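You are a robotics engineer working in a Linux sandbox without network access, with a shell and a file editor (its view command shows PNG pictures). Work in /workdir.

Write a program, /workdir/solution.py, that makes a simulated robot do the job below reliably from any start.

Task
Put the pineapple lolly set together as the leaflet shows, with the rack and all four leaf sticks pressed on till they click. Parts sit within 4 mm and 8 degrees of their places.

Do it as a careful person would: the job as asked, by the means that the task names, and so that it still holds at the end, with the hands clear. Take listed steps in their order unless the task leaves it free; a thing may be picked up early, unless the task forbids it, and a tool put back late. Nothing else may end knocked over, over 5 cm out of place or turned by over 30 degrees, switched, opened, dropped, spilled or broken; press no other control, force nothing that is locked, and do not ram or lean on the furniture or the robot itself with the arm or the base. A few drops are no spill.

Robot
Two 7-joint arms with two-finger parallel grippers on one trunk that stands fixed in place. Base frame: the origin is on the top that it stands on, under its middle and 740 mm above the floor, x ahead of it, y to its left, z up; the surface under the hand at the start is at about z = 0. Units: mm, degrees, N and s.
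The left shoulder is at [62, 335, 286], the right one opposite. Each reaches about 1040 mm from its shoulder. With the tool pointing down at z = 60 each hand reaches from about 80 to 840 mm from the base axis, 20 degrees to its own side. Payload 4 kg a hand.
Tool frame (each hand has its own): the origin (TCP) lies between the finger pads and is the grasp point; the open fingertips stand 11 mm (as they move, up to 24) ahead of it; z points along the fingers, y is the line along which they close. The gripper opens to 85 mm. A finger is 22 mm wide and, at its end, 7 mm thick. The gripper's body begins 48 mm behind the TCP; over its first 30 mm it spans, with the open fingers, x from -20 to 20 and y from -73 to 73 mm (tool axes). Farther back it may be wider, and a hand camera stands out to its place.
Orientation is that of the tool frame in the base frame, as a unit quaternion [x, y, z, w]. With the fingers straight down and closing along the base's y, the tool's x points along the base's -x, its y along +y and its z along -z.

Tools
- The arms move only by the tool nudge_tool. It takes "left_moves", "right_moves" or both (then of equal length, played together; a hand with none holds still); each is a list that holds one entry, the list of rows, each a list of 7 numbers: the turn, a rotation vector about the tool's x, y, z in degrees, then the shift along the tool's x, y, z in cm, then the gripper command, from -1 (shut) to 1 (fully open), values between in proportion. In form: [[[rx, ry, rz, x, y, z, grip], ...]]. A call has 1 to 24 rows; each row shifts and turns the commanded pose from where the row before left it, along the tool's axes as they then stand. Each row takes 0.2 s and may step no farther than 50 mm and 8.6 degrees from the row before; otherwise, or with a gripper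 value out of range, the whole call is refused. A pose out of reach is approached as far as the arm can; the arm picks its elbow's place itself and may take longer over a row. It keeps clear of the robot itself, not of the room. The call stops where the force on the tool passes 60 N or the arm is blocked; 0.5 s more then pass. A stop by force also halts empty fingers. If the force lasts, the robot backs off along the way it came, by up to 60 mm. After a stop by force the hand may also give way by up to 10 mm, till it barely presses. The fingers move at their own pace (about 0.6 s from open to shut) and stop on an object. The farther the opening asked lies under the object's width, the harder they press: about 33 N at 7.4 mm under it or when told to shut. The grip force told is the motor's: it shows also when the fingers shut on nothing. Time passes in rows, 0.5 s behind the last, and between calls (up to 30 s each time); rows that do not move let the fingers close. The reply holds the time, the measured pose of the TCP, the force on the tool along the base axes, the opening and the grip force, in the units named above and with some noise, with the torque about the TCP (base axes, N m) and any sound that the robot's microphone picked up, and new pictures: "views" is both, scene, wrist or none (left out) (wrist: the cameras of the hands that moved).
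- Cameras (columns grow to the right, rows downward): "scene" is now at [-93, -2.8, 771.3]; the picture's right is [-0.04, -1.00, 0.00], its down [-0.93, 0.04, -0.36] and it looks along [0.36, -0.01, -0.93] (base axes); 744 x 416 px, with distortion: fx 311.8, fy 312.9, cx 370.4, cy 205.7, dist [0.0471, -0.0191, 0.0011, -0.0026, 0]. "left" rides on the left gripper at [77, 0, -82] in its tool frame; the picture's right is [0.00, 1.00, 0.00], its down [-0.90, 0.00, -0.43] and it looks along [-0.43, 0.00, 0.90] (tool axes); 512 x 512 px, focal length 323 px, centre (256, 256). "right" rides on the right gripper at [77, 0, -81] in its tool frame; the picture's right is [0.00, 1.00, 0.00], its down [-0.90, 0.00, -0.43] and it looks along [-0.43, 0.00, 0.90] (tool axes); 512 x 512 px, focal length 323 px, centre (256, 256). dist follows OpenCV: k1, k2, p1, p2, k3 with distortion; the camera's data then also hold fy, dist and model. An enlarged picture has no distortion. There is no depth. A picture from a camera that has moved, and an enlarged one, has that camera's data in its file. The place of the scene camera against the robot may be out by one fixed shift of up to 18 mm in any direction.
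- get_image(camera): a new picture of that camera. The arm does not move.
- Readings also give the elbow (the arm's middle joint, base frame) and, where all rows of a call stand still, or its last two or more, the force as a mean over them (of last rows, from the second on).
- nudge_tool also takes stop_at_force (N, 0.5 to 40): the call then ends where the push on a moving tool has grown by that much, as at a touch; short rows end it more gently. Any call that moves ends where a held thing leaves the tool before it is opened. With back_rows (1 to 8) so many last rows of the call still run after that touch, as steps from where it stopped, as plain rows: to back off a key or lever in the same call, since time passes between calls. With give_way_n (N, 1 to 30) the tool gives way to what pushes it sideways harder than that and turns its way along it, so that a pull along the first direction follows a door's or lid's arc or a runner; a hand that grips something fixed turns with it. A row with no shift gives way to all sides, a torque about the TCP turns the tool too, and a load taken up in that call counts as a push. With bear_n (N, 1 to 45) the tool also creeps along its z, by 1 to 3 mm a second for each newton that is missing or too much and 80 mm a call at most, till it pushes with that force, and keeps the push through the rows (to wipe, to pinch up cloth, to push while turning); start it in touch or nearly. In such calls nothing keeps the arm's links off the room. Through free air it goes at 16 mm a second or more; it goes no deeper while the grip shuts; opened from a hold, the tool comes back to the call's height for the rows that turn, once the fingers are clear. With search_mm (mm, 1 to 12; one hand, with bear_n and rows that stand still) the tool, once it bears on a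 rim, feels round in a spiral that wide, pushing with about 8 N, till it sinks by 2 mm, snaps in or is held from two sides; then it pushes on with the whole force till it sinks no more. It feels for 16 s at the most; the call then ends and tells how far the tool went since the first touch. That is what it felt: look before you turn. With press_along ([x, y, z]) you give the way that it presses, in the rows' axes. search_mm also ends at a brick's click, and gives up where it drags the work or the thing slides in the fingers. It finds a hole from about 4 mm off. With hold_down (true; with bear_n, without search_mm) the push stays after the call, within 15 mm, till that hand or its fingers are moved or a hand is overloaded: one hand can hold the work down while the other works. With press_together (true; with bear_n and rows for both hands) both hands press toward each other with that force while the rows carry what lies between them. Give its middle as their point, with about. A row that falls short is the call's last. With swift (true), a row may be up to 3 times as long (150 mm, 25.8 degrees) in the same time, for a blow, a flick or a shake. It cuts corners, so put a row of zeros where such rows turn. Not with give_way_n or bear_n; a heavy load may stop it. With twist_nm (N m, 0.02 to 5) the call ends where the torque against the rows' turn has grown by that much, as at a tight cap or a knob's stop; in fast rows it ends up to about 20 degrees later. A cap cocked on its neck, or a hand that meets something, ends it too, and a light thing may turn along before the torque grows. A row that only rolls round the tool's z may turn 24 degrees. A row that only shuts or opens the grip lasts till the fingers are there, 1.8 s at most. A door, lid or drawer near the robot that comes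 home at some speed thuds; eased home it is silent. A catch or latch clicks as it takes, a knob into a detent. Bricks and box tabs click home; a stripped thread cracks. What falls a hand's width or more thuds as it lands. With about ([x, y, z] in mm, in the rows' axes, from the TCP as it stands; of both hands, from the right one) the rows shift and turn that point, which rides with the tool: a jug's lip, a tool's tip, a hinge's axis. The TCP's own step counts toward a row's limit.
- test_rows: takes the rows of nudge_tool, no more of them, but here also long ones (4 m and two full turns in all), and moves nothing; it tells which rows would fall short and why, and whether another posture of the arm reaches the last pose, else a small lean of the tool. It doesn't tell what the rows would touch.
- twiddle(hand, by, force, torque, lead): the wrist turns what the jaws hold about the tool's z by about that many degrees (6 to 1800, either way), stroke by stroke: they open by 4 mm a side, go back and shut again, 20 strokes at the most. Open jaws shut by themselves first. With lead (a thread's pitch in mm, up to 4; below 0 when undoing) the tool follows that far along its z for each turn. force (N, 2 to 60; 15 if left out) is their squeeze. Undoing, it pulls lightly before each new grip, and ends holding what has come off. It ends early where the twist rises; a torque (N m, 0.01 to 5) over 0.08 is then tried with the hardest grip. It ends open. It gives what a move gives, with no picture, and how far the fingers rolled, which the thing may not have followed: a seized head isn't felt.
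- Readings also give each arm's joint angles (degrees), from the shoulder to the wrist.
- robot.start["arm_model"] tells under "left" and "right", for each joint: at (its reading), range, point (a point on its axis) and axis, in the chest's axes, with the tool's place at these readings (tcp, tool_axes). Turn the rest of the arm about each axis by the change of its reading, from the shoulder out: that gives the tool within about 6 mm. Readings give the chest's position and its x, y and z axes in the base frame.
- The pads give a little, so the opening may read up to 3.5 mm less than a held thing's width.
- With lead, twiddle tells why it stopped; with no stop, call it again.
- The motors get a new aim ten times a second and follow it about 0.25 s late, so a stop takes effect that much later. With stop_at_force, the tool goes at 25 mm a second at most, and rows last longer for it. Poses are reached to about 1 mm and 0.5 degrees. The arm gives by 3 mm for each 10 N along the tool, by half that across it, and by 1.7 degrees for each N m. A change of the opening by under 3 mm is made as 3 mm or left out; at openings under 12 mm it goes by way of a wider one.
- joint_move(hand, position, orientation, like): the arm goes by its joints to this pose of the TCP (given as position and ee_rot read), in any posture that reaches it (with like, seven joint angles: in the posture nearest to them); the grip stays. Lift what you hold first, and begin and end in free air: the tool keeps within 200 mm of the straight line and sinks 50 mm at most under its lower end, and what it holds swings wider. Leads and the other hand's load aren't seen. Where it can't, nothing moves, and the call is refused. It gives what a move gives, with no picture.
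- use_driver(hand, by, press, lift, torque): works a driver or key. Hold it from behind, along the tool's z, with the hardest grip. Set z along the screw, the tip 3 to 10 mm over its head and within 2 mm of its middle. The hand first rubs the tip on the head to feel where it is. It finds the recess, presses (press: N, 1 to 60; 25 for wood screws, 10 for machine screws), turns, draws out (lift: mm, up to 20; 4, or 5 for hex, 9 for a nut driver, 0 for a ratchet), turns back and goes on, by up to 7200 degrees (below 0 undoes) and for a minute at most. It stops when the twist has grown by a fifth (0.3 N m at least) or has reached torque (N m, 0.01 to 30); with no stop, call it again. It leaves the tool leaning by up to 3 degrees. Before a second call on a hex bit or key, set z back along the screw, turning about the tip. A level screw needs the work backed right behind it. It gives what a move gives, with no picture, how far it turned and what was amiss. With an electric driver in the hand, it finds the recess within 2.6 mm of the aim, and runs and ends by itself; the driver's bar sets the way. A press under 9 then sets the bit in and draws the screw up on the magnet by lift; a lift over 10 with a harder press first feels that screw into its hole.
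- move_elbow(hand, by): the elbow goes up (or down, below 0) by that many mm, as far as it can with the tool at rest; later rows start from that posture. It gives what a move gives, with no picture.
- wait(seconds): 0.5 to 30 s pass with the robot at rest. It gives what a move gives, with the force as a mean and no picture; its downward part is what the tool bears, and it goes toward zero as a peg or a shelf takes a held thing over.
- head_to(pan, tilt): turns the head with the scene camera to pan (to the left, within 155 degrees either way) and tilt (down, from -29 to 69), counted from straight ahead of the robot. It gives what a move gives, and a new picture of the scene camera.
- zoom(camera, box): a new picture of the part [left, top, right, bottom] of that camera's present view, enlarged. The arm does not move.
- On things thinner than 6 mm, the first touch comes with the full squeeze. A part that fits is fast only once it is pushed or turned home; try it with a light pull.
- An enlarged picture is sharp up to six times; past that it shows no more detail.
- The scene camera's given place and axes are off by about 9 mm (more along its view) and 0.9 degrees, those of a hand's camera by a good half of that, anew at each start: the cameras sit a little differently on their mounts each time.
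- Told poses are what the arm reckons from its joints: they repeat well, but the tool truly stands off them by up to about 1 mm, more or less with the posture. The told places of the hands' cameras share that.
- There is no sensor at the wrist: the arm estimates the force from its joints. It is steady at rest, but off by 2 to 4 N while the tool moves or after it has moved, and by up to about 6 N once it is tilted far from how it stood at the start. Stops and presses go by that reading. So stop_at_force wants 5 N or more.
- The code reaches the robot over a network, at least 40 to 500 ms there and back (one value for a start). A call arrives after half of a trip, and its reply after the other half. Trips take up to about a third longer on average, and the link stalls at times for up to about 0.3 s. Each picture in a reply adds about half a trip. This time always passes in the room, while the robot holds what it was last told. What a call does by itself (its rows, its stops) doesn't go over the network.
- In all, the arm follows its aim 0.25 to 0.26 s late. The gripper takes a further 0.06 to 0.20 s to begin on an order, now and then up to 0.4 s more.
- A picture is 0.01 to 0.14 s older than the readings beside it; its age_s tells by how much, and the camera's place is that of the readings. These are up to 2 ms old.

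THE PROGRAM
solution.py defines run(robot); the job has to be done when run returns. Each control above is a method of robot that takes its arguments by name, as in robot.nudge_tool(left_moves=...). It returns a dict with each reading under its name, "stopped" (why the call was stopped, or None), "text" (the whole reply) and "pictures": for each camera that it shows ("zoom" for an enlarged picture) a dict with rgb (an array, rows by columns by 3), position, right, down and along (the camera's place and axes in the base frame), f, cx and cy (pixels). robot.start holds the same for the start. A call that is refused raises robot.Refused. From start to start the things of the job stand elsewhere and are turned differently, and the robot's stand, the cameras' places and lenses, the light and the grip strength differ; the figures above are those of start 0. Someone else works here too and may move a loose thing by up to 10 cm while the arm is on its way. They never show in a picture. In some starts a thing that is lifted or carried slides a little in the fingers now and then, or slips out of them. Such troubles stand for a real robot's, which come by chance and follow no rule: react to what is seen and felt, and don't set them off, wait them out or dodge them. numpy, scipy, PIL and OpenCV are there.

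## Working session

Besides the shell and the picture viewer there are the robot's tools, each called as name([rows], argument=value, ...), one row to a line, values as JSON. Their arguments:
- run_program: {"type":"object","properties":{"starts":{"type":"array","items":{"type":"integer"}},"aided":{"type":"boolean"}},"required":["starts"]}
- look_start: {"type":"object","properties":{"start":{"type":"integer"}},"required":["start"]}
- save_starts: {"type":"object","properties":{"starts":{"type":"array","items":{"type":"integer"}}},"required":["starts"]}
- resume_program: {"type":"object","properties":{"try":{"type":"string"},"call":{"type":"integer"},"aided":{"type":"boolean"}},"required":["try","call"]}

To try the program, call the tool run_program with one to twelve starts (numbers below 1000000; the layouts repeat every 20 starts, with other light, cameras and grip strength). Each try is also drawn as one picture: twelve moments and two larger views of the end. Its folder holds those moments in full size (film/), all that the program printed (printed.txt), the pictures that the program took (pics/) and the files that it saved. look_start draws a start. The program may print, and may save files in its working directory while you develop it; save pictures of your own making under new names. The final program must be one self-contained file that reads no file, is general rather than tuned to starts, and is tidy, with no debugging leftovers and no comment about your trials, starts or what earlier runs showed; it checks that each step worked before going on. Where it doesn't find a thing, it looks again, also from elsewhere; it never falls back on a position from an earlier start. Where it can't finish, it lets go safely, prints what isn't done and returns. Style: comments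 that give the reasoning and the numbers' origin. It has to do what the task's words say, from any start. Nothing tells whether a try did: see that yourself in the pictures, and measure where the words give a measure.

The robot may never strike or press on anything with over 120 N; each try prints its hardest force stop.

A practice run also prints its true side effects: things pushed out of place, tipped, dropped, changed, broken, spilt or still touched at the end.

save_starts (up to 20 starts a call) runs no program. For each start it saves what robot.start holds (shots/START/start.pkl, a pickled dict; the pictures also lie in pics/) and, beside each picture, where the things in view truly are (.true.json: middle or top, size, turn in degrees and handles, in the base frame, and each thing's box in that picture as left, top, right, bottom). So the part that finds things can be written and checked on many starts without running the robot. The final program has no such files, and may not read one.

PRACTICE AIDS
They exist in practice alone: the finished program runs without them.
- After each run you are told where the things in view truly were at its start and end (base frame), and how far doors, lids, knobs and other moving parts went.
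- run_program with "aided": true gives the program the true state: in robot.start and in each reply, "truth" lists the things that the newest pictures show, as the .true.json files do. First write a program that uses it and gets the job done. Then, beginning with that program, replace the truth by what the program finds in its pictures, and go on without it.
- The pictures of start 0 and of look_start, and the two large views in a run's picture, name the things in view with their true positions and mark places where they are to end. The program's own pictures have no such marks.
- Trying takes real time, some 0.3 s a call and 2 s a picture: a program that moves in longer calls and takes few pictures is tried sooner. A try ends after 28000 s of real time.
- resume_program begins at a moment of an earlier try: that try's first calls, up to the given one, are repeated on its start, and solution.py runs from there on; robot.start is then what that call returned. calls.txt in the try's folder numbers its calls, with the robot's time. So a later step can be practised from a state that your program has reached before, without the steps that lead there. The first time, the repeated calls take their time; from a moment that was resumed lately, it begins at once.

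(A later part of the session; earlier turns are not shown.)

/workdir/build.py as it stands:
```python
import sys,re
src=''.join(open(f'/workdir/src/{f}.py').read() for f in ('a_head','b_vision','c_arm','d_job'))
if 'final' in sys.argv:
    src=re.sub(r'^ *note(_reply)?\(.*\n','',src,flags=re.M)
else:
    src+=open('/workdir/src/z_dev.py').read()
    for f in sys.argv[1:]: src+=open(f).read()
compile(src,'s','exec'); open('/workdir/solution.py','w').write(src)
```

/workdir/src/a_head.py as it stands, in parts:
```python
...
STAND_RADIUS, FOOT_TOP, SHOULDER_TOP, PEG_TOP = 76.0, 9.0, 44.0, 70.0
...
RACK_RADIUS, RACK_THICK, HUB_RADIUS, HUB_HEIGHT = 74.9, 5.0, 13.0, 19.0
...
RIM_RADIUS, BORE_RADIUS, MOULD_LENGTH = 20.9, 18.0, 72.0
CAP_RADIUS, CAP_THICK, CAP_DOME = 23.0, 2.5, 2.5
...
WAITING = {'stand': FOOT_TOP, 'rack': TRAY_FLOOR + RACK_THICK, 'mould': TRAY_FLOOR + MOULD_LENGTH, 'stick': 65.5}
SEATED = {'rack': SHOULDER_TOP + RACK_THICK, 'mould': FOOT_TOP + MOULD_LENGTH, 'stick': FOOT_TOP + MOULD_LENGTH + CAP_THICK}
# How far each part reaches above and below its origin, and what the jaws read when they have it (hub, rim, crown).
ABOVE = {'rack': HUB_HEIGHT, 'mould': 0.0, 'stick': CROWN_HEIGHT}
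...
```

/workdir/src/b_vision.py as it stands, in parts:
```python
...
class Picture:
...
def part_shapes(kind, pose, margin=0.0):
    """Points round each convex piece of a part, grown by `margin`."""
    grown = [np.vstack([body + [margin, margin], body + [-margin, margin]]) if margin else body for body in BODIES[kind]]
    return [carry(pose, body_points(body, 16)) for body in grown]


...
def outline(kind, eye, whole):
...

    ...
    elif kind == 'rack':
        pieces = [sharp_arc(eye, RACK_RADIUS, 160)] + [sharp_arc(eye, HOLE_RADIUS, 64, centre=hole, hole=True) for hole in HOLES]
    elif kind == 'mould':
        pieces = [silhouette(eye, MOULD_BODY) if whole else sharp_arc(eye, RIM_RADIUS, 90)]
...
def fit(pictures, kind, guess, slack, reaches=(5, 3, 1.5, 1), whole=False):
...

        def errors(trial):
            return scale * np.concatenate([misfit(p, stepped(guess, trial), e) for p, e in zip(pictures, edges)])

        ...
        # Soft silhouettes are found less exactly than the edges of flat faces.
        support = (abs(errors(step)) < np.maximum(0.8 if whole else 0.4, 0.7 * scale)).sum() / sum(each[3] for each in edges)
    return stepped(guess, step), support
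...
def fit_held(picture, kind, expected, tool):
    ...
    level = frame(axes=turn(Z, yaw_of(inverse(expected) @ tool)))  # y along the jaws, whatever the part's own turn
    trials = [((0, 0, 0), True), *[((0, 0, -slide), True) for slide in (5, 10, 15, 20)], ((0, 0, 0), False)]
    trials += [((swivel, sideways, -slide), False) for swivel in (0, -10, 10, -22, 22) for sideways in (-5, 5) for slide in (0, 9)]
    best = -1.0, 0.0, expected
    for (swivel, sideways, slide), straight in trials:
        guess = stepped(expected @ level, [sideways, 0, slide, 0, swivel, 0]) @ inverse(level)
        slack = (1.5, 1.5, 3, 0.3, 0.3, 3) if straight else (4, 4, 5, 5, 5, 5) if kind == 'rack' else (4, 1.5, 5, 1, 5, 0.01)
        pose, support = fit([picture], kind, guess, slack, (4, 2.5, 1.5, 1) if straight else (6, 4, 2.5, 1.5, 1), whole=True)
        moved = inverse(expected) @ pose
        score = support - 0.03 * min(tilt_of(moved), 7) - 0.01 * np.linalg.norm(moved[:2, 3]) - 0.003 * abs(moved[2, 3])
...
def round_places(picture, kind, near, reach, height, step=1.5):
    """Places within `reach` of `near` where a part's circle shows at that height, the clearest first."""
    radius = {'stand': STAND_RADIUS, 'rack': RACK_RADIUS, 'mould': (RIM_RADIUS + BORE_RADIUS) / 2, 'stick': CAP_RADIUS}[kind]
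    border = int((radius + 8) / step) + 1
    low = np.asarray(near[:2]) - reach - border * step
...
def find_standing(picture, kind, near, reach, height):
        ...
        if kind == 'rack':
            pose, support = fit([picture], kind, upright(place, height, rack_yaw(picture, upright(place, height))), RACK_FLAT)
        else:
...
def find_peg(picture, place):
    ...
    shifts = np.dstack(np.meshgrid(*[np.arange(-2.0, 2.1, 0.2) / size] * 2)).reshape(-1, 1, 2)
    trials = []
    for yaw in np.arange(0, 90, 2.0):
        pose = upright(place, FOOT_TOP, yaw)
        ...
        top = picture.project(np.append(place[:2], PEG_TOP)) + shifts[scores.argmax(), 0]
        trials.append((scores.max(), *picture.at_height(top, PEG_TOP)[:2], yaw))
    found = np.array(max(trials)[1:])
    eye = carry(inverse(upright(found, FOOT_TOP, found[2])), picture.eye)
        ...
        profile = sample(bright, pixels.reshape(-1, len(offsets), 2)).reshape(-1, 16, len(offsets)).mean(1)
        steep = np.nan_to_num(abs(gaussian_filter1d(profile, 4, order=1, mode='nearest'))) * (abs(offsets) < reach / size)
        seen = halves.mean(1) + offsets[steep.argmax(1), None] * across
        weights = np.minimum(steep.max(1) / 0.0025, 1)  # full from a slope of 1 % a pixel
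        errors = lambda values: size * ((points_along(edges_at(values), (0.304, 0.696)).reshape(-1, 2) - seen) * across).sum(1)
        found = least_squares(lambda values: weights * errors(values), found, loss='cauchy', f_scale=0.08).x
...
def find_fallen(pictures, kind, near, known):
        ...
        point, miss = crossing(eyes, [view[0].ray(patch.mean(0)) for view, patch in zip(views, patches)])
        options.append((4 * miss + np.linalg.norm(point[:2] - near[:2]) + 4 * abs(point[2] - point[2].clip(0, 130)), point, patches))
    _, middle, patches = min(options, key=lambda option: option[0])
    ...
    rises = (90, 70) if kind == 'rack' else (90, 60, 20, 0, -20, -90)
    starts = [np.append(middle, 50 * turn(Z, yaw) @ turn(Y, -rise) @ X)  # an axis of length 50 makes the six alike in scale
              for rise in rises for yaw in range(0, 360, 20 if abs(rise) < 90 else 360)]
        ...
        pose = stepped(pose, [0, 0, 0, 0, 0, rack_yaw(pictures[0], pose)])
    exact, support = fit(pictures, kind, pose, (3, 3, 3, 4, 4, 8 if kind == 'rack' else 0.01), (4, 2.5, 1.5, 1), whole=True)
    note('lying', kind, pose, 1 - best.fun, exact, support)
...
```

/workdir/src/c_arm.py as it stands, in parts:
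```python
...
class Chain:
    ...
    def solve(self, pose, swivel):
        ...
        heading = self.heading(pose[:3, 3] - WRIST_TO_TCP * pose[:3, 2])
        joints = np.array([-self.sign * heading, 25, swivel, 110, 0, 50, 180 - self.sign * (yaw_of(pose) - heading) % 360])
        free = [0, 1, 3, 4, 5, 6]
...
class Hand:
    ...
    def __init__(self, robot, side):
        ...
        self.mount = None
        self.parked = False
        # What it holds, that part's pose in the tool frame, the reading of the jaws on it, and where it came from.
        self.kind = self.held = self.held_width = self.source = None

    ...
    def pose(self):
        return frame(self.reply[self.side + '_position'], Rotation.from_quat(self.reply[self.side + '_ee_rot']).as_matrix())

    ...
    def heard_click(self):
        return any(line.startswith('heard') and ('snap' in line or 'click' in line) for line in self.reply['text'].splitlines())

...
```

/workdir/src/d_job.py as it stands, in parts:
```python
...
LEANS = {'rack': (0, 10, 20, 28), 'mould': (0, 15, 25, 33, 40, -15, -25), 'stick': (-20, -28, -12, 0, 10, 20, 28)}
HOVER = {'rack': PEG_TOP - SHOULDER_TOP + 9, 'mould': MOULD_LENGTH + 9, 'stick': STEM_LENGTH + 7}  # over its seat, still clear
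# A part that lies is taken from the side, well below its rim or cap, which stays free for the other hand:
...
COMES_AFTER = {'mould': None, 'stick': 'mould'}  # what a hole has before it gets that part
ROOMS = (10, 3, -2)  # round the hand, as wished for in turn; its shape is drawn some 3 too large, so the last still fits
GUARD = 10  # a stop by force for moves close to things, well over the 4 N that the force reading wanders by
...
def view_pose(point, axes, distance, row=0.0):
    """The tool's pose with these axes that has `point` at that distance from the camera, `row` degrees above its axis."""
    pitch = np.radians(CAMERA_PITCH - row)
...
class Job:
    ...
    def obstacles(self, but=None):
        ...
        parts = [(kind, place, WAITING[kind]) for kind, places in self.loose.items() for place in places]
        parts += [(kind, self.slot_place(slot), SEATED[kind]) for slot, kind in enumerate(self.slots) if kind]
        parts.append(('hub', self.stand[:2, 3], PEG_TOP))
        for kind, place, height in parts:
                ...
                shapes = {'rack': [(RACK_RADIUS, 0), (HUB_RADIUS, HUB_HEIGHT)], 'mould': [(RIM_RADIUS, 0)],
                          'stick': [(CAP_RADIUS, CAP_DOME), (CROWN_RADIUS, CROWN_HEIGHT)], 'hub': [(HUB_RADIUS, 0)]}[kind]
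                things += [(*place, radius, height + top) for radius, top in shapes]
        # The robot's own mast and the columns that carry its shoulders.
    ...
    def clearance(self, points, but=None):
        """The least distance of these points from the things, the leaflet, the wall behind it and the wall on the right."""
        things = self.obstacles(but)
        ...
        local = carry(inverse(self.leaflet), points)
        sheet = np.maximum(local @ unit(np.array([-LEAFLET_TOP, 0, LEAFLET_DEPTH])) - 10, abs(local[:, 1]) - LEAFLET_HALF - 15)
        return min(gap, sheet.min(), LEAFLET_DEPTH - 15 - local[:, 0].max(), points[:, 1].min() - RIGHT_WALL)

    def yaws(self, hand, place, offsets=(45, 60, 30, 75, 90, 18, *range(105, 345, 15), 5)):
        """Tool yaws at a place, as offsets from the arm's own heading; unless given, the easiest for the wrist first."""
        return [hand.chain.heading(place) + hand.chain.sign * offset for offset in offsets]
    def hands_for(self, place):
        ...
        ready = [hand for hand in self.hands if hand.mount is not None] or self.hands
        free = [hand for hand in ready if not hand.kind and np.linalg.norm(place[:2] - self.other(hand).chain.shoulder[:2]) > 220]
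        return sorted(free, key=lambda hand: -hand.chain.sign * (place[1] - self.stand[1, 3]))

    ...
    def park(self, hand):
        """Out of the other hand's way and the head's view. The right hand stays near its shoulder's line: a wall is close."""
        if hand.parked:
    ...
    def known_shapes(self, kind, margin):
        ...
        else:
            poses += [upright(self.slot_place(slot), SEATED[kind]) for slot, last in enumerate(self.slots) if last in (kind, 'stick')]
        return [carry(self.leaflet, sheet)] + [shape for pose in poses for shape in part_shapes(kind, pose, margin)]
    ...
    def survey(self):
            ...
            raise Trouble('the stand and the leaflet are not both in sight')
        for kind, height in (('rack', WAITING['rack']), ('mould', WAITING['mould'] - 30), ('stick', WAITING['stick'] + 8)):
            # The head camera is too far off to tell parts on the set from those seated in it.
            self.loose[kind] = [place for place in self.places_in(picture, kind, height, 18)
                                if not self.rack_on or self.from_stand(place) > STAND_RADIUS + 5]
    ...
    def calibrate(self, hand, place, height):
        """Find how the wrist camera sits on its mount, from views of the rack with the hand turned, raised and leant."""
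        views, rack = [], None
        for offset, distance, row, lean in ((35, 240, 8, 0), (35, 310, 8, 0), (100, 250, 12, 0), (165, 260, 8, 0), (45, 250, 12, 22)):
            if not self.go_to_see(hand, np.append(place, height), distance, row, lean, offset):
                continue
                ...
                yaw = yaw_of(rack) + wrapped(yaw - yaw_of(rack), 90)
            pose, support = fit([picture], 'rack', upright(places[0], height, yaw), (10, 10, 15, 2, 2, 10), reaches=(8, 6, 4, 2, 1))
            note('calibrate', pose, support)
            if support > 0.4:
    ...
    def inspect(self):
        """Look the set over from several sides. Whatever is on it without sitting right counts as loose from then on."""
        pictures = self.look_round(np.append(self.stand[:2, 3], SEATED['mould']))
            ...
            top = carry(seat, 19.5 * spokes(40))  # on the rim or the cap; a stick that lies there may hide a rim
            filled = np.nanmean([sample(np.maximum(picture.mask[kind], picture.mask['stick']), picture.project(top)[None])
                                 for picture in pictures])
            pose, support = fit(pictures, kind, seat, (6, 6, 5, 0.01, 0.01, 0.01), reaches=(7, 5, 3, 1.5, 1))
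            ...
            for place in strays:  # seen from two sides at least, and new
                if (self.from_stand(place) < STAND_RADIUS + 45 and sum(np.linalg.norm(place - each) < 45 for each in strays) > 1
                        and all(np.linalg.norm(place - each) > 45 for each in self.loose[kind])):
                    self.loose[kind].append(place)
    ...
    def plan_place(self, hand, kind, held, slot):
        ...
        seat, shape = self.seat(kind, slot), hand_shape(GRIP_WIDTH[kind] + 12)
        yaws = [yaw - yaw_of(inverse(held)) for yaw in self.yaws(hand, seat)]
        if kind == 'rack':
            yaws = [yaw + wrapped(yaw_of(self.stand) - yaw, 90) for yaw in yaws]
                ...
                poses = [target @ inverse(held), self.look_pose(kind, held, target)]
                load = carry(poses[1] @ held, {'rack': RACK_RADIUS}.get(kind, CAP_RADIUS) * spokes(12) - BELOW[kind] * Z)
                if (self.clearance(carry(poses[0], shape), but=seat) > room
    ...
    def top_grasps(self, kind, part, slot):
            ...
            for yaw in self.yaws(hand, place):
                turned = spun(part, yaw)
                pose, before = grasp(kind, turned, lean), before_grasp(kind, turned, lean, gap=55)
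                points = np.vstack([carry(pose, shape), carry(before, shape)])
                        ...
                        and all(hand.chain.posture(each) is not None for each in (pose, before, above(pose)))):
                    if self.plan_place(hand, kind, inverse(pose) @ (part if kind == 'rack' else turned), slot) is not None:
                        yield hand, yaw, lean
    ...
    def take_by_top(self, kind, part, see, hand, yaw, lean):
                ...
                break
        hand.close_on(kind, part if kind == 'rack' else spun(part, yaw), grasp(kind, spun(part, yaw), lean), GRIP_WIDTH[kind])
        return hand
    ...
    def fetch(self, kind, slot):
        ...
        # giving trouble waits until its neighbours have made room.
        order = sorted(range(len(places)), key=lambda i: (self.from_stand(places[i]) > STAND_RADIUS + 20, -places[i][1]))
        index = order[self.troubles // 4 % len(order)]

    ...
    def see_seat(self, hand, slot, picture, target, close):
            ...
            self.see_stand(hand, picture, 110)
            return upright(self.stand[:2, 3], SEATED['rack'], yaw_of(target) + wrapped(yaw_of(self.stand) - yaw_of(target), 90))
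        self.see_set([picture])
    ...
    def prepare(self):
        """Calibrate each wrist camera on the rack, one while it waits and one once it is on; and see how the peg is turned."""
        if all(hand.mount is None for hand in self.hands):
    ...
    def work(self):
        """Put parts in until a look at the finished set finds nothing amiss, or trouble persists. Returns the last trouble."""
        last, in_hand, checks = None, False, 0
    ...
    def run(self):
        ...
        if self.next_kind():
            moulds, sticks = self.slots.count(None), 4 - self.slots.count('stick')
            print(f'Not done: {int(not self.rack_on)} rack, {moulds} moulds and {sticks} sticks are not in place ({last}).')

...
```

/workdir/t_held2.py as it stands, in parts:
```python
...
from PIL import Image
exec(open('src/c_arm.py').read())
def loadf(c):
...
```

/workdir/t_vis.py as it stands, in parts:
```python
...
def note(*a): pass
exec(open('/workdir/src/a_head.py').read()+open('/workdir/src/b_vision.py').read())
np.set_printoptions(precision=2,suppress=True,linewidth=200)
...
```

```bash
cd /workdir && cp -r src tmp/src_before_tidy && python3 - <<'E'
def sub(f, pairs):
    s=open(f).read()
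    for a,b in pairs:
        assert s.count(a)==1,(f,a,s.count(a))
        s=s.replace(a,b)
    open(f,'w').write(s)
sub('src/a_head.py',[
("'mould': FOOT_TOP + MOULD_LENGTH, 'stick': FOOT_TOP","'mould': FOOT_TOP + MOULD_LENGTH,\n          'stick': FOOT_TOP"),
])
sub('src/b_vision.py',[
("if margin else body for body in BODIES[kind]]","if margin else body\n             for body in BODIES[kind]]"),
("        pieces = [sharp_arc(eye, RACK_RADIUS, 160)] + [sharp_arc(","        pieces = [sharp_arc(eye, RACK_RADIUS, 160)]\n        pieces += [sharp_arc("),
("        support = (abs(errors(step)) < np.maximum(0.8 if whole else 0.4, 0.7 * scale)).sum() / sum(each[3] for each in edges)",
 "        tolerance = np.maximum(0.8 if whole else 0.4, 0.7 * scale)\n        support = (abs(errors(step)) < tolerance).sum() / sum(each[3] for each in edges)"),
("        def errors(trial):\n            return scale * np.concatenate([misfit(p, stepped(guess, trial), e)","        def errors(values):\n            return scale * np.concatenate([misfit(p, stepped(guess, values), e)"),
("    trials = [((0, 0, 0), True)","    guesses = [((0, 0, 0), True)"),
("    trials += [((swivel, sideways, -slide), False) for swivel","    guesses += [((swivel, sideways, -slide), False)\n                for swivel"),
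("straight in trials:","straight in guesses:"),
("""        slack = (1.5, 1.5, 3, 0.3, 0.3, 3) if straight else (4, 4, 5, 5, 5, 5) if kind == 'rack' else (4, 1.5, 5, 1, 5, 0.01)
        pose, support = fit([picture], kind, guess, slack, (4, 2.5, 1.5, 1) if straight else (6, 4, 2.5, 1.5, 1), whole=True)
""","""        if straight:
            slack, reaches = (1.5, 1.5, 3, 0.3, 0.3, 3), (4, 2.5, 1.5, 1)
        else:
            slack, reaches = (4, 4, 5, 5, 5, 5) if kind == 'rack' else (4, 1.5, 5, 1, 5, 0.01), (6, 4, 2.5, 1.5, 1)
        pose, support = fit([picture], kind, guess, slack, reaches, whole=True)
"""),
("(RIM_RADIUS + BORE_RADIUS) / 2, 'stick': CAP_RADIUS}","(RIM_RADIUS + BORE_RADIUS) / 2,\n              'stick': CAP_RADIUS}"),
("            pose, support = fit([picture], kind, upright(place, height, rack_yaw(picture, upright(place, height))), RACK_FLAT)",
 "            yaw = rack_yaw(picture, upright(place, height))\n            pose, support = fit([picture], kind, upright(place, height, yaw), RACK_FLAT)"),
("    trials = []\n","    candidates = []\n"),
("        trials.append((scores.max()","        candidates.append((scores.max()"),
("max(trials)","max(candidates)"),
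("        steep = np.nan_to_num(abs(gaussian_filter1d(profile, 4, order=1, mode='nearest'))) * (abs(offsets) < reach / size)",
 "        steep = np.nan_to_num(abs(gaussian_filter1d(profile, 4, order=1, mode='nearest')))\n        steep = steep * (abs(offsets) < reach / size)"),
("        errors = lambda values: size * ((points_along(edges_at(values), (0.304, 0.696)).reshape(-1, 2) - seen) * across).sum(1)",
 "        middles = lambda values: points_along(edges_at(values), (0.304, 0.696)).reshape(-1, 2)  # of the halves\n        errors = lambda values: size * ((middles(values) - seen) * across).sum(1)"),
("        options.append((4 * miss + np.linalg.norm(point[:2] - near[:2]) + 4 * abs(point[2] - point[2].clip(0, 130)), point, patches))",
 "        cost = 4 * miss + np.linalg.norm(point[:2] - near[:2]) + 4 * abs(point[2] - point[2].clip(0, 130))\n        options.append((cost, point, patches))"),
("@ X)  # an axis of length 50 makes the six alike in scale","@ X)  # at length 50 the six are alike in scale"),
("    exact, support = fit(pictures, kind, pose, (3, 3, 3, 4, 4, 8 if kind == 'rack' else 0.01), (4, 2.5, 1.5, 1), whole=True)",
 "    slack = (3, 3, 3, 4, 4, 8 if kind == 'rack' else 0.01)\n    exact, support = fit(pictures, kind, pose, slack, (4, 2.5, 1.5, 1), whole=True)"),
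])
sub('src/c_arm.py',[
("        joints = np.array([-self.sign * heading, 25, swivel, 110, 0, 50, 180 - self.sign * (yaw_of(pose) - heading) % 360])",
 "        roll = 180 - self.sign * (yaw_of(pose) - heading) % 360\n        joints = np.array([-self.sign * heading, 25, swivel, 110, 0, 50, roll])"),
("        return frame(self.reply[self.side + '_position'], Rotation.from_quat(self.reply[self.side + '_ee_rot']).as_matrix())",
 "        axes = Rotation.from_quat(self.reply[self.side + '_ee_rot']).as_matrix()\n        return frame(self.reply[self.side + '_position'], axes)"),
("""        self.parked = False
        try:
            self.reply = self.robot.nudge_tool(**{self.side + '_moves': [[[*map(float, row), grip] for row in rows]]}, **options)""",
"""        moves = {self.side + '_moves': [[[*map(float, row), grip] for row in rows]]}
        self.parked = False
        try:
            self.reply = self.robot.nudge_tool(**moves, **options)"""),
("        return any(line.startswith('heard') and ('snap' in line or 'click' in line) for line in self.reply['text'].splitlines())",
 "        sounds = [line for line in self.reply['text'].splitlines() if line.startswith('heard')]\n        return any('snap' in line or 'click' in line for line in sounds)"),
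])
sub('src/d_job.py',[
("HOVER = {'rack': PEG_TOP - SHOULDER_TOP + 9, 'mould': MOULD_LENGTH + 9, 'stick': STEM_LENGTH + 7}  # over its seat, still clear",
 "# How high over its seat a part is lined up, with its lower end still clear.\nHOVER = {'rack': PEG_TOP - SHOULDER_TOP + 9, 'mould': MOULD_LENGTH + 9, 'stick': STEM_LENGTH + 7}"),
("ROOMS = (10, 3, -2)  # round the hand, as wished for in turn; its shape is drawn some 3 too large, so the last still fits",
 "# The room round the hand, as wished for in turn. Its shape is drawn some 3 too large, so the last still fits.\nROOMS = (10, 3, -2)"),
("The tool's pose with these axes that has `point` at that distance from the camera, `row` degrees above its axis.","The tool's pose with these axes that has `point` that far from the camera, `row` degrees above its axis."),
("(CROWN_RADIUS, CROWN_HEIGHT)], 'hub': [(HUB_RADIUS, 0)]}[kind]","(CROWN_RADIUS, CROWN_HEIGHT)],\n                          'hub': [(HUB_RADIUS, 0)]}[kind]"),
("The least distance of these points from the things, the leaflet, the wall behind it and the wall on the right.","The least distance of these points from the things, the leaflet, and the walls behind and on the right."),
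("unit(np.array([-LEAFLET_TOP, 0, LEAFLET_DEPTH])) - 10, abs(local","unit(np.array([-LEAFLET_TOP, 0, LEAFLET_DEPTH])) - 10,\n                           abs(local"),
("Tool yaws at a place, as offsets from the arm's own heading; unless given, the easiest for the wrist first.","Tool yaws at a place, as offsets from the arm's heading; unless given, the easiest for the wrist first."),
("        free = [hand for hand in ready if not hand.kind and np","        free = [hand for hand in ready\n                if not hand.kind and np"),
("Out of the other hand's way and the head's view. The right hand stays near its shoulder's line: a wall is close.","Out of the other hand's way and the head's view. A wall keeps the right hand near its shoulder's line."),
("SEATED[kind]) for slot, last in enumerate(self.slots) if last in (kind, 'stick')]","SEATED[kind])\n                      for slot, last in enumerate(self.slots) if last in (kind, 'stick')]"),
("        for kind, height in (('rack', WAITING['rack']), ('mould', WAITING['mould'] - 30), ('stick', WAITING['stick'] + 8)):\n",
 "        for kind, middle in (('rack', 0), ('mould', -30), ('stick', 8)):  # of its colour, as seen from the head\n"),
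("self.places_in(picture, kind, height, 18)","self.places_in(picture, kind, WAITING[kind] + middle, 18)"),
("Find how the wrist camera sits on its mount, from views of the rack with the hand turned, raised and leant.","Find how the wrist camera sits on its mount, from views of the rack: turned, raised and leant."),
("(100, 250, 12, 0), (165, 260, 8, 0), (45, 250, 12, 22)):","(100, 250, 12, 0), (165, 260, 8, 0),\n                                            (45, 250, 12, 22)):"),
("upright(places[0], height, yaw), (10, 10, 15, 2, 2, 10), reaches=(8, 6, 4, 2, 1))","upright(places[0], height, yaw), (10, 10, 15, 2, 2, 10),\n                                reaches=(8, 6, 4, 2, 1))"),
("Look the set over from several sides. Whatever is on it without sitting right counts as loose from then on.","Look the set over from several sides. What is on it without sitting right counts as loose from then on."),
("""np.nanmean([sample(np.maximum(picture.mask[kind], picture.mask['stick']), picture.project(top)[None])
                                 for picture in pictures])""","""np.nanmean([sample(np.maximum(picture.mask[kind], picture.mask['stick']),
                                        picture.project(top)[None]) for picture in pictures])"""),
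("STAND_RADIUS + 45 and sum(","STAND_RADIUS + 45\n                        and sum("),
("                load = carry(poses[1] @ held, {'rack': RACK_RADIUS}.get(kind, CAP_RADIUS) * spokes(12) - BELOW[kind] * Z)","                load = carry(poses[1] @ held, lower_end)"),
("        yaws = [yaw - yaw_of(inverse(held)) for yaw in self.yaws(hand, seat)]\n","        lower_end = (RACK_RADIUS if kind == 'rack' else CAP_RADIUS) * spokes(12) - BELOW[kind] * Z\n        yaws = [yaw - yaw_of(inverse(held)) for yaw in self.yaws(hand, seat)]\n"),
("                    if self.plan_place(hand, kind, inverse(pose) @ (part if kind == 'rack' else turned), slot) is not None:",
 "                    held = inverse(pose) @ (part if kind == 'rack' else turned)\n                    if self.plan_place(hand, kind, held, slot) is not None:"),
("        hand.close_on(kind, part if kind == 'rack' else spun(part, yaw), grasp(kind, spun(part, yaw), lean), GRIP_WIDTH[kind])",
 "        turned = spun(part, yaw)\n        hand.close_on(kind, part if kind == 'rack' else turned, grasp(kind, turned, lean), GRIP_WIDTH[kind])"),
("        order = sorted(range(len(places)), key=lambda i:","        order = sorted(range(len(places)),\n                       key=lambda i:"),
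("            return upright(self.stand[:2, 3], SEATED['rack'], yaw_of(target) + wrapped(yaw_of(self.stand) - yaw_of(target), 90))",
 "            yaw = yaw_of(target) + wrapped(yaw_of(self.stand) - yaw_of(target), 90)\n            return upright(self.stand[:2, 3], SEATED['rack'], yaw)"),
("Calibrate each wrist camera on the rack, one while it waits and one once it is on; and see how the peg is turned.","Calibrate the wrist cameras on the rack, one while it waits and one once it is on; and see the peg's turn."),
("Put parts in until a look at the finished set finds nothing amiss, or trouble persists. Returns the last trouble.","Put parts in until a look at the set finds nothing amiss or trouble persists. Returns the last trouble."),
("""            moulds, sticks = self.slots.count(None), 4 - self.slots.count('stick')
            print(f'Not done: {int(not self.rack_on)} rack,""","""            racks, moulds, sticks = int(not self.rack_on), self.slots.count(None), 4 - self.slots.count('stick')
            print(f'Not done: {racks} rack,"""),
])
E
python3 build.py final; awk 'length>120 {print FNR": "$0}' solution.py; grep -n -B8 -A6 "for kind, middle in" solution.py; grep -n "note" src/d_job.py | head -60
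```

```text
1005-        self.leaflet = find_leaflet(picture)
1006-        kind = 'rack' if self.rack_on else 'stand'
1007-        near, reach = (self.stand[:2, 3], 130) if self.peg_seen else (TABLE_MIDDLE, 330)
1008-        places = round_places(picture, kind, near, reach, SEATED.get(kind, FOOT_TOP), step=2.5)
1009-        if places and (self.stand is None or self.from_stand(places[0]) > 20):
1010-            self.stand = upright(places[0], FOOT_TOP, 0 if self.stand is None else yaw_of(self.stand))
1011-        if self.stand is None or self.leaflet is None:
1012-            raise Trouble('the stand and the leaflet are not both in sight')
1013:        for kind, middle in (('rack', 0), ('mould', -30), ('stick', 8)):  # of its colour, as seen from the head
1014-            # The head camera is too far off to tell parts on the set from those seated in it.
1015-            self.loose[kind] = [place for place in self.places_in(picture, kind, WAITING[kind] + middle, 18)
1016-                                if not self.rack_on or self.from_stand(place) > STAND_RADIUS + 5]
1017-        self.holders = self.holders or list(self.loose['stick'])
1018-
1019-    def go_to_see(self, hand, point, distance, row=12.0, lean=0.0, offset=45.0):
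178:        note('survey', self.stand, self.leaflet, self.loose)
232:            note('calibrate', pose, support)
240:        note('mount', hand.side, mount, rack, left_over)
253:            note('peg', pose, support)
262:        note('set', pose, support)
284:            note('inspect', kind, off, filled, support)
295:        note('inspected', self.slots, self.loose)
452:        note('held', kind, inverse(part) @ seen, seen, support)
495:            note('standing', kind, pose, support)
543:        note('held', hand.kind, inverse(hand.pose @ hand.held) @ pose, pose, support)
552:            note('seat', foot, support)
564:            note('standing', 'mould', mould, support)
588:            note('hover', distance, angle)
626:        note('left', short, clicked)
718:                note('trouble', trouble)
733:        note('done', self.rack_on, self.slots)
```

```bash
cd /workdir && python3 - <<'E'
f='src/d_job.py'; s=open(f).read()
a="""        for kind, middle in (('rack', 0), ('mould', -30), ('stick', 8)):  # of its colour, as seen from the head
"""
b="""        for kind, rise in (('rack', 0), ('mould', -30), ('stick', 8)):  # from its origin to the middle of what shows
"""
assert s.count(a)==1
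s=s.replace(a,b).replace("WAITING[kind] + middle, 18","WAITING[kind] + rise, 18")
open(f,'w').write(s)
E
python3 build.py final; awk 'length>120' solution.py | wc -l; diff tmp/solution_before_tidy.py solution.py | grep -c '^[<>]'; python3 -c "import solution" && cp solution.py tmp/solution_final_1.py
```

```text
0
140
```

run_program(starts=[100,101,102,103,104,105,106,107,108,109,110,111])

```text
start 100: the program ran to its end; ended at 417 s after 207 calls; force stops 0; side effects: none; picture: runs/028_start100/film.png
truly, at the start (base frame, mm): lolly stand middle [277.0, -1.0, 35.0], turned -91.0 degrees; lolly mould middle [180.0, 255.0, 40.0], turned -90.0 degrees; lolly mould middle [179.0, 165.0, 40.0], turned -90.0 degrees; lolly mould middle [179.0, -170.0, 40.0], turned -91.0 degrees; lolly mould middle [178.0, -260.0, 40.0], turned -91.0 degrees; lolly rack middle [312.0, 209.0, 16.0], turned -75.0 degrees; leaf stick middle [359.0, -157.0, 56.0], turned -91.0 degrees; leaf stick middle [357.0, -277.0, 56.0], turned -91.0 degrees; leaf stick middle [281.0, -156.0, 56.0], turned -91.0 degrees; leaf stick middle [279.0, -276.0, 56.0], turned -91.0 degrees; leaflet middle [525.0, -105.0, 133.0], turned -91.0 degrees; baking tray middle [268.0, -216.0, 29.0], turned -91.0 degrees; baking tray middle [270.0, 209.0, 6.0], turned -90.0 degrees
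truly, at the end (base frame, mm): lolly stand middle [275.0, 0.0, 35.0], turned -90.0 degrees; lolly mould middle [243.0, 33.0, 45.0], turned -114.0 degrees; lolly mould middle [308.0, 32.0, 45.0], turned -71.0 degrees; lolly mould middle [243.0, -34.0, 45.0], turned -71.0 degrees; lolly mould middle [307.0, -32.0, 45.0], turned -99.0 degrees; lolly rack middle [275.0, 0.0, 56.0], turned -90.0 degrees; leaf stick middle [308.0, 32.0, 73.0], turned -64.0 degrees; leaf stick middle [307.0, -32.0, 73.0], turned -49.0 degrees; leaf stick middle [243.0, 33.0, 73.0], turned -51.0 degrees; leaf stick middle [243.0, -34.0, 73.0], turned 1.0 degrees; baking tray middle [268.0, -217.0, 29.0], turned -91.0 degrees; baking tray middle [270.0, 209.0, 6.0], turned -90.0 degrees; leaflet middle [525.0, -105.0, 133.0], turned -91.0 degrees

start 101: the program ran to its end; ended at 386 s after 229 calls; force stops 0; side effects: none; picture: runs/028_start101/film.png
truly, at the start (base frame, mm): lolly stand middle [288.0, -19.0, 35.0], turned -177.0 degrees; lolly mould middle [173.0, 255.0, 40.0], turned -88.0 degrees; lolly mould middle [177.0, 165.0, 40.0], turned -88.0 degrees; lolly mould middle [180.0, -180.0, 40.0], turned -89.0 degrees; lolly mould middle [182.0, -270.0, 40.0], turned -89.0 degrees; lolly rack middle [307.0, 215.0, 16.0], turned -73.0 degrees; leaf stick middle [360.0, -162.0, 56.0], turned -89.0 degrees; leaf stick middle [362.0, -282.0, 56.0], turned -89.0 degrees; leaf stick middle [282.0, -164.0, 56.0], turned -89.0 degrees; leaf stick middle [284.0, -283.0, 56.0], turned -89.0 degrees; leaflet middle [543.0, 4.0, 133.0], turned -91.0 degrees; baking tray middle [271.0, -224.0, 29.0], turned -89.0 degrees; baking tray middle [265.0, 213.0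, 6.0], turned -88.0 degrees
truly, at the end (base frame, mm): lolly stand middle [288.0, -19.0, 35.0], turned -178.0 degrees; lolly mould middle [321.0, 15.0, 45.0], turned -90.0 degrees; lolly mould middle [254.0, 13.0, 45.0], turned -90.0 degrees; lolly mould middle [322.0, -49.0, 45.0], turned -109.0 degrees; lolly mould middle [257.0, -52.0, 45.0], turned -36.0 degrees; lolly rack middle [288.0, -19.0, 56.0], turned -88.0 degrees; leaf stick middle [321.0, 15.0, 73.0], turned -65.0 degrees; leaf stick middle [322.0, -49.0, 73.0], turned -51.0 degrees; leaf stick middle [254.0, 13.0, 73.0], turned -51.0 degrees; leaf stick middle [257.0, -52.0, 73.0], turned -2.0 degrees; baking tray middle [271.0, -223.0, 29.0], turned -89.0 degrees; baking tray middle [265.0, 213.0, 6.0], turned -88.0 degrees

start 102: the program ran to its end; ended at 350 s after 206 calls; force stops 0; side effects: none; picture: runs/028_start102/film.png
truly, at the start (base frame, mm): lolly stand middle [255.0, 34.0, 35.0], turned -20.0 degrees; lolly mould middle [233.0, 300.0, 40.0], turned -90.0 degrees; lolly mould middle [233.0, 210.0, 40.0], turned -90.0 degrees; lolly mould middle [224.0, -159.0, 40.0], turned -87.0 degrees; lolly mould middle [228.0, -249.0, 40.0], turned -87.0 degrees; lolly rack middle [365.0, 255.0, 16.0], turned -75.0 degrees; leaf stick middle [404.0, -136.0, 56.0], turned -87.0 degrees; leaf stick middle [409.0, -256.0, 56.0], turned -87.0 degrees; leaf stick middle [326.0, -139.0, 56.0], turned -87.0 degrees; leaf stick middle [331.0, -259.0, 56.0], turned -87.0 degrees; leaflet middle [579.0, 27.0, 133.0], turned -88.0 degrees; baking tray middle [323.0, 255.0, 6.0], turned -90.0 degrees; baking tray middle [316.0, -200.0, 29.0], turned -87.0 degrees
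truly, at the end (base frame, mm): lolly stand middle [254.0, 35.0, 35.0], turned -20.0 degrees; lolly mould middle [234.0, 77.0, 45.0], turned -134.0 degrees; lolly mould middle [296.0, 56.0, 45.0], turned -103.0 degrees; lolly mould middle [214.0, 16.0, 45.0], turned -70.0 degrees; lolly mould middle [273.0, -6.0, 45.0], turned -104.0 degrees; lolly rack middle [254.0, 35.0, 56.0], turned -110.0 degrees; leaf stick middle [234.0, 77.0, 73.0], turned -52.0 degrees; leaf stick middle [214.0, 16.0, 73.0], turned -19.0 degrees; leaf stick middle [296.0, 56.0, 73.0], turned -65.0 degrees; leaf stick middle [273.0, -6.0, 73.0], turned -32.0 degrees; baking tray middle [317.0, -199.0, 29.0], turned -88.0 degrees; baking tray middle [323.0, 255.0, 6.0], turned -90.0 degrees

start 103: the program ran to its end; ended at 449 s after 227 calls; force stops 0; side effects: none; picture: runs/028_start103/film.png
truly, at the start (base frame, mm): lolly stand middle [255.0, 165.0, 35.0], turned -90.0 degrees; lolly mould middle [178.0, 418.0, 40.0], turned -90.0 degrees; lolly mould middle [178.0, 328.0, 40.0], turned -90.0 degrees; lolly mould middle [183.0, -40.0, 40.0], turned -90.0 degrees; lolly mould middle [183.0, -130.0, 40.0], turned -90.0 degrees; lolly rack middle [310.0, 373.0, 16.0], turned -75.0 degrees; leaf stick middle [363.0, -25.0, 56.0], turned -90.0 degrees; leaf stick middle [363.0, -145.0, 56.0], turned -90.0 degrees; leaf stick middle [285.0, -25.0, 56.0], turned -90.0 degrees; leaf stick middle [285.0, -145.0, 56.0], turned -90.0 degrees; leaflet middle [529.0, 135.0, 133.0], turned -91.0 degrees; baking tray middle [273.0, -85.0, 29.0], turned -90.0 degrees; baking tray middle [268.0, 373.0, 6.0], turned -90.0 degrees
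truly, at the end (base frame, mm): lolly stand middle [254.0, 166.0, 35.0], turned -90.0 degrees; lolly mould middle [221.0, 198.0, 45.0], turned -166.0 degrees; lolly mould middle [286.0, 198.0, 45.0], turned -107.0 degrees; lolly mould middle [222.0, 134.0, 45.0], turned -70.0 degrees; lolly mould middle [287.0, 134.0, 45.0], turned -143.0 degrees; lolly rack middle [254.0, 166.0, 56.0], turned -90.0 degrees; leaf stick middle [221.0, 198.0, 73.0], turned -63.0 degrees; leaf stick middle [222.0, 134.0, 73.0], turned -51.0 degrees; leaf stick middle [286.0, 198.0, 73.0], turned -78.0 degrees; leaf stick middle [287.0, 134.0, 73.0], turned -52.0 degrees; baking tray middle [268.0, 373.0, 6.0], turned -90.0 degrees; baking tray middle [273.0, -85.0, 29.0], turned -90.0 degrees

start 104: the program ran to its end; ended at 373 s after 230 calls; force stops 1, the hardest at 60 N; side effects: none; picture: runs/028_start104/film.png
truly, at the start (base frame, mm): lolly stand middle [318.0, -23.0, 35.0], turned 73.0 degrees; lolly mould middle [183.0, 250.0, 40.0], turned -90.0 degrees; lolly mould middle [183.0, 160.0, 40.0], turned -90.0 degrees; lolly mould middle [174.0, -208.0, 40.0], turned -90.0 degrees; lolly mould middle [173.0, -298.0, 40.0], turned -90.0 degrees; lolly rack middle [315.0, 205.0, 16.0], turned -75.0 degrees; leaf stick middle [354.0, -194.0, 56.0], turned -90.0 degrees; leaf stick middle [353.0, -314.0, 56.0], turned -90.0 degrees; leaf stick middle [276.0, -193.0, 56.0], turned -90.0 degrees; leaf stick middle [275.0, -313.0, 56.0], turned -90.0 degrees; leaflet middle [539.0, -32.0, 133.0], turned -91.0 degrees; baking tray middle [264.0, -253.0, 29.0], turned -90.0 degrees
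truly, at the end (base frame, mm): lolly stand middle [317.0, -23.0, 35.0], turned 73.0 degrees; lolly mould middle [297.0, 17.0, 45.0], turned -112.0 degrees; lolly mould middle [359.0, -1.0, 45.0], turned -82.0 degrees; lolly mould middle [277.0, -44.0, 45.0], turned -85.0 degrees; lolly mould middle [338.0, -65.0, 45.0], turned -127.0 degrees; lolly rack middle [317.0, -23.0, 56.0], turned -108.0 degrees; leaf stick middle [359.0, -1.0, 73.0], turned -67.0 degrees; leaf stick middle [338.0, -65.0, 73.0], turned -35.0 degrees; leaf stick middle [297.0, 17.0, 73.0], turned -36.0 degrees; leaf stick middle [277.0, -44.0, 73.0], turned 4.0 degrees; baking tray middle [264.0, -253.0, 29.0], turned -90.0 degrees; baking tray middle [273.0, 205.0, 6.0], turned -90.0 degrees; leaflet middle [539.0, -32.0, 133.0], turned -91.0 degrees

start 105: the program ran to its end; ended at 338 s after 203 calls; force stops 0; side effects: none; picture: runs/028_start105/film.png
truly, at the start (base frame, mm): lolly stand middle [392.0, 125.0, 35.0], turned -174.0 degrees; lolly mould middle [233.0, 400.0, 40.0], turned -90.0 degrees; lolly mould middle [233.0, 310.0, 40.0], turned -90.0 degrees; lolly mould middle [224.0, -54.0, 40.0], turned -88.0 degrees; lolly mould middle [227.0, -144.0, 40.0], turned -88.0 degrees; lolly rack middle [365.0, 355.0, 16.0], turned -75.0 degrees; leaf stick middle [403.0, -34.0, 56.0], turned -88.0 degrees; leaf stick middle [407.0, -153.0, 56.0], turned -88.0 degrees; leaf stick middle [325.0, -36.0, 56.0], turned -88.0 degrees; leaf stick middle [329.0, -156.0, 56.0], turned -88.0 degrees; leaflet middle [590.0, 46.0, 133.0], turned -90.0 degrees; baking tray middle [323.0, 355.0, 6.0], turned -90.0 degrees; baking tray middle [315.0, -96.0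, 29.0], turned -88.0 degrees
truly, at the end (base frame, mm): lolly stand middle [392.0, 125.0, 35.0], turned -174.0 degrees; lolly mould middle [420.0, 160.0, 45.0], turned -136.0 degrees; lolly mould middle [355.0, 154.0, 45.0], turned -114.0 degrees; lolly mould middle [429.0, 96.0, 45.0], turned -129.0 degrees; lolly mould middle [363.0, 88.0, 45.0], turned -56.0 degrees; lolly rack middle [392.0, 125.0, 56.0], turned -84.0 degrees; leaf stick middle [420.0, 160.0, 73.0], turned -73.0 degrees; leaf stick middle [429.0, 96.0, 73.0], turned -68.0 degrees; leaf stick middle [355.0, 154.0, 73.0], turned -78.0 degrees; leaf stick middle [363.0, 88.0, 73.0], turned -68.0 degrees; baking tray middle [323.0, 355.0, 6.0], turned -90.0 degrees; baking tray middle [315.0, -98.0, 29.0], turned -88.0 degrees

start 106: the program ran to its end; ended at 394 s after 230 calls; force stops 0; side effects: none; picture: runs/028_start106/film.png
truly, at the start (base frame, mm): lolly stand middle [195.0, 52.0, 35.0], turned 9.0 degrees; lolly mould middle [223.0, 318.0, 40.0], turned -86.0 degrees; lolly mould middle [229.0, 228.0, 40.0], turned -86.0 degrees; lolly mould middle [233.0, -140.0, 40.0], turned -90.0 degrees; lolly mould middle [233.0, -230.0, 40.0], turned -90.0 degrees; lolly rack middle [358.0, 282.0, 16.0], turned -71.0 degrees; leaf stick middle [413.0, -125.0, 56.0], turned -90.0 degrees; leaf stick middle [413.0, -245.0, 56.0], turned -90.0 degrees; leaf stick middle [335.0, -125.0, 56.0], turned -90.0 degrees; leaf stick middle [335.0, -245.0, 56.0], turned -90.0 degrees; leaflet middle [588.0, 63.0, 133.0], turned -89.0 degrees; baking tray middle [316.0, 279.0, 6.0], turned -86.0 degrees; baking tray middle [323.0, -185.0, 29.0], turned -90.0 degrees
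truly, at the end (base frame, mm): lolly stand middle [195.0, 53.0, 35.0], turned 9.0 degrees; lolly mould middle [223.0, 90.0, 45.0], turned -91.0 degrees; lolly mould middle [158.0, 80.0, 45.0], turned -123.0 degrees; lolly mould middle [232.0, 26.0, 45.0], turned -119.0 degrees; lolly mould middle [168.0, 15.0, 45.0], turned -35.0 degrees; lolly rack middle [195.0, 53.0, 56.0], turned -81.0 degrees; leaf stick middle [158.0, 80.0, 73.0], turned -89.0 degrees; leaf stick middle [168.0, 15.0, 73.0], turned -5.0 degrees; leaf stick middle [223.0, 90.0, 73.0], turned -57.0 degrees; leaf stick middle [232.0, 26.0, 73.0], turned -28.0 degrees; baking tray middle [323.0, -185.0, 29.0], turned -90.0 degrees; baking tray middle [316.0, 279.0, 6.0], turned -86.0 degrees

start 107: the program ran to its end; ended at 349 s after 209 calls; force stops 0; side effects: none; picture: runs/028_start107/film.png
truly, at the start (base frame, mm): lolly stand middle [269.0, -23.0, 35.0], turned -90.0 degrees; lolly mould middle [177.0, 250.0, 40.0], turned -91.0 degrees; lolly mould middle [176.0, 160.0, 40.0], turned -91.0 degrees; lolly mould middle [183.0, -190.0, 40.0], turned -90.0 degrees; lolly mould middle [183.0, -280.0, 40.0], turned -90.0 degrees; lolly rack middle [308.0, 202.0, 16.0], turned -76.0 degrees; leaf stick middle [363.0, -175.0, 56.0], turned -90.0 degrees; leaf stick middle [363.0, -295.0, 56.0], turned -90.0 degrees; leaf stick middle [285.0, -175.0, 56.0], turned -90.0 degrees; leaf stick middle [285.0, -295.0, 56.0], turned -90.0 degrees; leaflet middle [526.0, 85.0, 133.0], turned -91.0 degrees; baking tray middle [273.0, -235.0, 29.0], turned -90.0 degrees; baking tray middle [266.0, 203.0, 6.0], turned -91.0 degrees
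truly, at the end (base frame, mm): lolly stand middle [268.0, -23.0, 35.0], turned -90.0 degrees; lolly mould middle [301.0, 9.0, 45.0], turned -79.0 degrees; lolly mould middle [235.0, 9.0, 45.0], turned -97.0 degrees; lolly mould middle [301.0, -55.0, 45.0], turned -106.0 degrees; lolly mould middle [236.0, -56.0, 45.0], turned -84.0 degrees; lolly rack middle [268.0, -23.0, 56.0], turned -90.0 degrees; leaf stick middle [301.0, 9.0, 73.0], turned -62.0 degrees; leaf stick middle [301.0, -55.0, 73.0], turned -46.0 degrees; leaf stick middle [235.0, 9.0, 73.0], turned -46.0 degrees; leaf stick middle [236.0, -56.0, 73.0], turned 4.0 degrees; baking tray middle [273.0, -235.0, 29.0], turned -90.0 degrees; baking tray middle [266.0, 203.0, 6.0], turned -91.0 degrees; leaflet middle [526.0, 85.0, 133.0], turned -91.0 degrees

start 108: the program ran to its end; ended at 417 s after 232 calls; force stops 0; side effects: none; picture: runs/028_start108/film.png
truly, at the start (base frame, mm): lolly stand middle [305.0, -10.0, 35.0], turned -79.0 degrees; lolly mould middle [182.0, 252.0, 40.0], turned -90.0 degrees; lolly mould middle [181.0, 162.0, 40.0], turned -90.0 degrees; lolly mould middle [178.0, -216.0, 40.0], turned -93.0 degrees; lolly mould middle [174.0, -306.0, 40.0], turned -93.0 degrees; lolly rack middle [314.0, 207.0, 16.0], turned -75.0 degrees; leaf stick middle [359.0, -211.0, 56.0], turned -93.0 degrees; leaf stick middle [353.0, -330.0, 56.0], turned -93.0 degrees; leaf stick middle [281.0, -207.0, 56.0], turned -93.0 degrees; leaf stick middle [275.0, -326.0, 56.0], turned -93.0 degrees; leaflet middle [531.0, -65.0, 133.0], turned -90.0 degrees; baking tray middle [266.0, -266.0, 29.0], turned -93.0 degrees; baking tray middle [272.0, 207.0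, 6.0], turned -90.0 degrees
truly, at the end (base frame, mm): lolly stand middle [305.0, -10.0, 35.0], turned -79.0 degrees; lolly mould middle [332.0, 28.0, 45.0], turned -83.0 degrees; lolly mould middle [267.0, 16.0, 45.0], turned -91.0 degrees; lolly mould middle [343.0, -37.0, 45.0], turned -104.0 degrees; lolly mould middle [280.0, -47.0, 45.0], turned 37.0 degrees; lolly rack middle [305.0, -10.0, 56.0], turned -79.0 degrees; leaf stick middle [267.0, 16.0, 73.0], turned -56.0 degrees; leaf stick middle [280.0, -47.0, 73.0], turned -40.0 degrees; leaf stick middle [332.0, 28.0, 73.0], turned -38.0 degrees; leaf stick middle [343.0, -37.0, 73.0], turned -3.0 degrees; baking tray middle [266.0, -266.0, 29.0], turned -93.0 degrees; baking tray middle [272.0, 207.0, 6.0], turned -90.0 degrees; leaflet middle [531.0, -65.0, 133.0], turned -90.0 degrees

start 109: the program ran to its end; ended at 383 s after 207 calls; force stops 0; side effects: none; picture: runs/028_start109/film.png
truly, at the start (base frame, mm): lolly stand middle [274.0, 7.0, 35.0], turned -94.0 degrees; lolly mould middle [178.0, 267.0, 40.0], turned -92.0 degrees; lolly mould middle [174.0, 177.0, 40.0], turned -92.0 degrees; lolly mould middle [180.0, -177.0, 40.0], turned -90.0 degrees; lolly mould middle [179.0, -267.0, 40.0], turned -90.0 degrees; lolly rack middle [308.0, 217.0, 16.0], turned -77.0 degrees; leaf stick middle [360.0, -163.0, 56.0], turned -90.0 degrees; leaf stick middle [359.0, -283.0, 56.0], turned -90.0 degrees; leaf stick middle [282.0, -163.0, 56.0], turned -90.0 degrees; leaf stick middle [281.0, -283.0, 56.0], turned -90.0 degrees; leaflet middle [536.0, -10.0, 133.0], turned -89.0 degrees; baking tray middle [270.0, -222.0, 29.0], turned -90.0 degrees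; baking tray middle [266.0, 218.0, 6.0], turned -92.0 degrees
truly, at the end (base frame, mm): lolly stand middle [274.0, 8.0, 35.0], turned -94.0 degrees; lolly mould middle [244.0, 43.0, 45.0], turned -118.0 degrees; lolly mould middle [309.0, 37.0, 45.0], turned -73.0 degrees; lolly mould middle [239.0, -21.0, 45.0], turned -72.0 degrees; lolly mould middle [304.0, -28.0, 45.0], turned -99.0 degrees; lolly rack middle [274.0, 8.0, 56.0], turned -94.0 degrees; leaf stick middle [309.0, 37.0, 73.0], turned -64.0 degrees; leaf stick middle [304.0, -28.0, 73.0], turned -47.0 degrees; leaf stick middle [244.0, 43.0, 73.0], turned -51.0 degrees; leaf stick middle [239.0, -21.0, 73.0], turned 2.0 degrees; baking tray middle [269.0, -224.0, 29.0], turned -91.0 degrees; baking tray middle [266.0, 218.0, 6.0], turned -92.0 degrees; leaflet middle [536.0, -10.0, 133.0], turned -89.0 degrees

start 110: the program ran to its end; ended at 446 s after 229 calls; force stops 0; side effects: none; picture: runs/028_start110/film.png
truly, at the start (base frame, mm): lolly stand middle [225.0, 85.0, 35.0], turned -90.0 degrees; lolly mould middle [183.0, 350.0, 40.0], turned -90.0 degrees; lolly mould middle [183.0, 260.0, 40.0], turned -90.0 degrees; lolly mould middle [178.0, -79.0, 40.0], turned -89.0 degrees; lolly mould middle [180.0, -169.0, 40.0], turned -89.0 degrees; lolly rack middle [315.0, 305.0, 16.0], turned -75.0 degrees; leaf stick middle [358.0, -60.0, 56.0], turned -89.0 degrees; leaf stick middle [361.0, -180.0, 56.0], turned -89.0 degrees; leaf stick middle [280.0, -62.0, 56.0], turned -89.0 degrees; leaf stick middle [283.0, -182.0, 56.0], turned -89.0 degrees; leaflet middle [525.0, 137.0, 133.0], turned -90.0 degrees; baking tray middle [269.0, -122.0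, 29.0], turned -89.0 degrees; baking tray middle [273.0, 305.0, 6.0], turned -90.0 degrees
truly, at the end (base frame, mm): lolly stand middle [225.0, 86.0, 35.0], turned -90.0 degrees; lolly mould middle [258.0, 119.0, 45.0], turned -129.0 degrees; lolly mould middle [192.0, 119.0, 45.0], turned -118.0 degrees; lolly mould middle [257.0, 55.0, 45.0], turned -148.0 degrees; lolly mould middle [193.0, 54.0, 45.0], turned -67.0 degrees; lolly rack middle [225.0, 86.0, 56.0], turned -90.0 degrees; leaf stick middle [258.0, 119.0, 73.0], turned -65.0 degrees; leaf stick middle [257.0, 55.0, 73.0], turned -54.0 degrees; leaf stick middle [192.0, 119.0, 73.0], turned -67.0 degrees; leaf stick middle [193.0, 54.0, 73.0], turned -82.0 degrees; baking tray middle [273.0, 305.0, 6.0], turned -90.0 degrees; baking tray middle [269.0, -122.0, 29.0], turned -89.0 degrees; leaflet middle [525.0, 137.0, 133.0], turned -90.0 degrees

start 111: the program ran to its end; ended at 344 s after 207 calls; force stops 0; side effects: none; picture: runs/028_start111/film.png
truly, at the start (base frame, mm): lolly stand middle [222.0, 26.0, 35.0], turned -97.0 degrees; lolly mould middle [223.0, 292.0, 40.0], turned -88.0 degrees; lolly mould middle [226.0, 202.0, 40.0], turned -88.0 degrees; lolly mould middle [233.0, -140.0, 40.0], turned -90.0 degrees; lolly mould middle [233.0, -230.0, 40.0], turned -90.0 degrees; lolly rack middle [357.0, 251.0, 16.0], turned -73.0 degrees; leaf stick middle [413.0, -125.0, 56.0], turned -90.0 degrees; leaf stick middle [413.0, -245.0, 56.0], turned -90.0 degrees; leaf stick middle [335.0, -125.0, 56.0], turned -90.0 degrees; leaf stick middle [335.0, -245.0, 56.0], turned -90.0 degrees; leaflet middle [573.0, 35.0, 133.0], turned -90.0 degrees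; baking tray middle [323.0, -185.0, 29.0], turned -90.0 degrees; baking tray middle [315.0, 250.0, 6.0], turned -88.0 degrees
truly, at the end (base frame, mm): lolly stand middle [221.0, 26.0, 35.0], turned -97.0 degrees; lolly mould middle [192.0, 61.0, 45.0], turned -122.0 degrees; lolly mould middle [258.0, 55.0, 45.0], turned -89.0 degrees; lolly mould middle [185.0, -3.0, 45.0], turned -81.0 degrees; lolly mould middle [250.0, -11.0, 45.0], turned -91.0 degrees; lolly rack middle [221.0, 26.0, 56.0], turned -97.0 degrees; leaf stick middle [258.0, 55.0, 73.0], turned -58.0 degrees; leaf stick middle [250.0, -11.0, 73.0], turned -44.0 degrees; leaf stick middle [192.0, 61.0, 73.0], turned -101.0 degrees; leaf stick middle [185.0, -3.0, 73.0], turned -9.0 degrees; baking tray middle [323.0, -185.0, 29.0], turned -90.0 degrees; baking tray middle [315.0, 250.0, 6.0], turned -88.0 degrees
```

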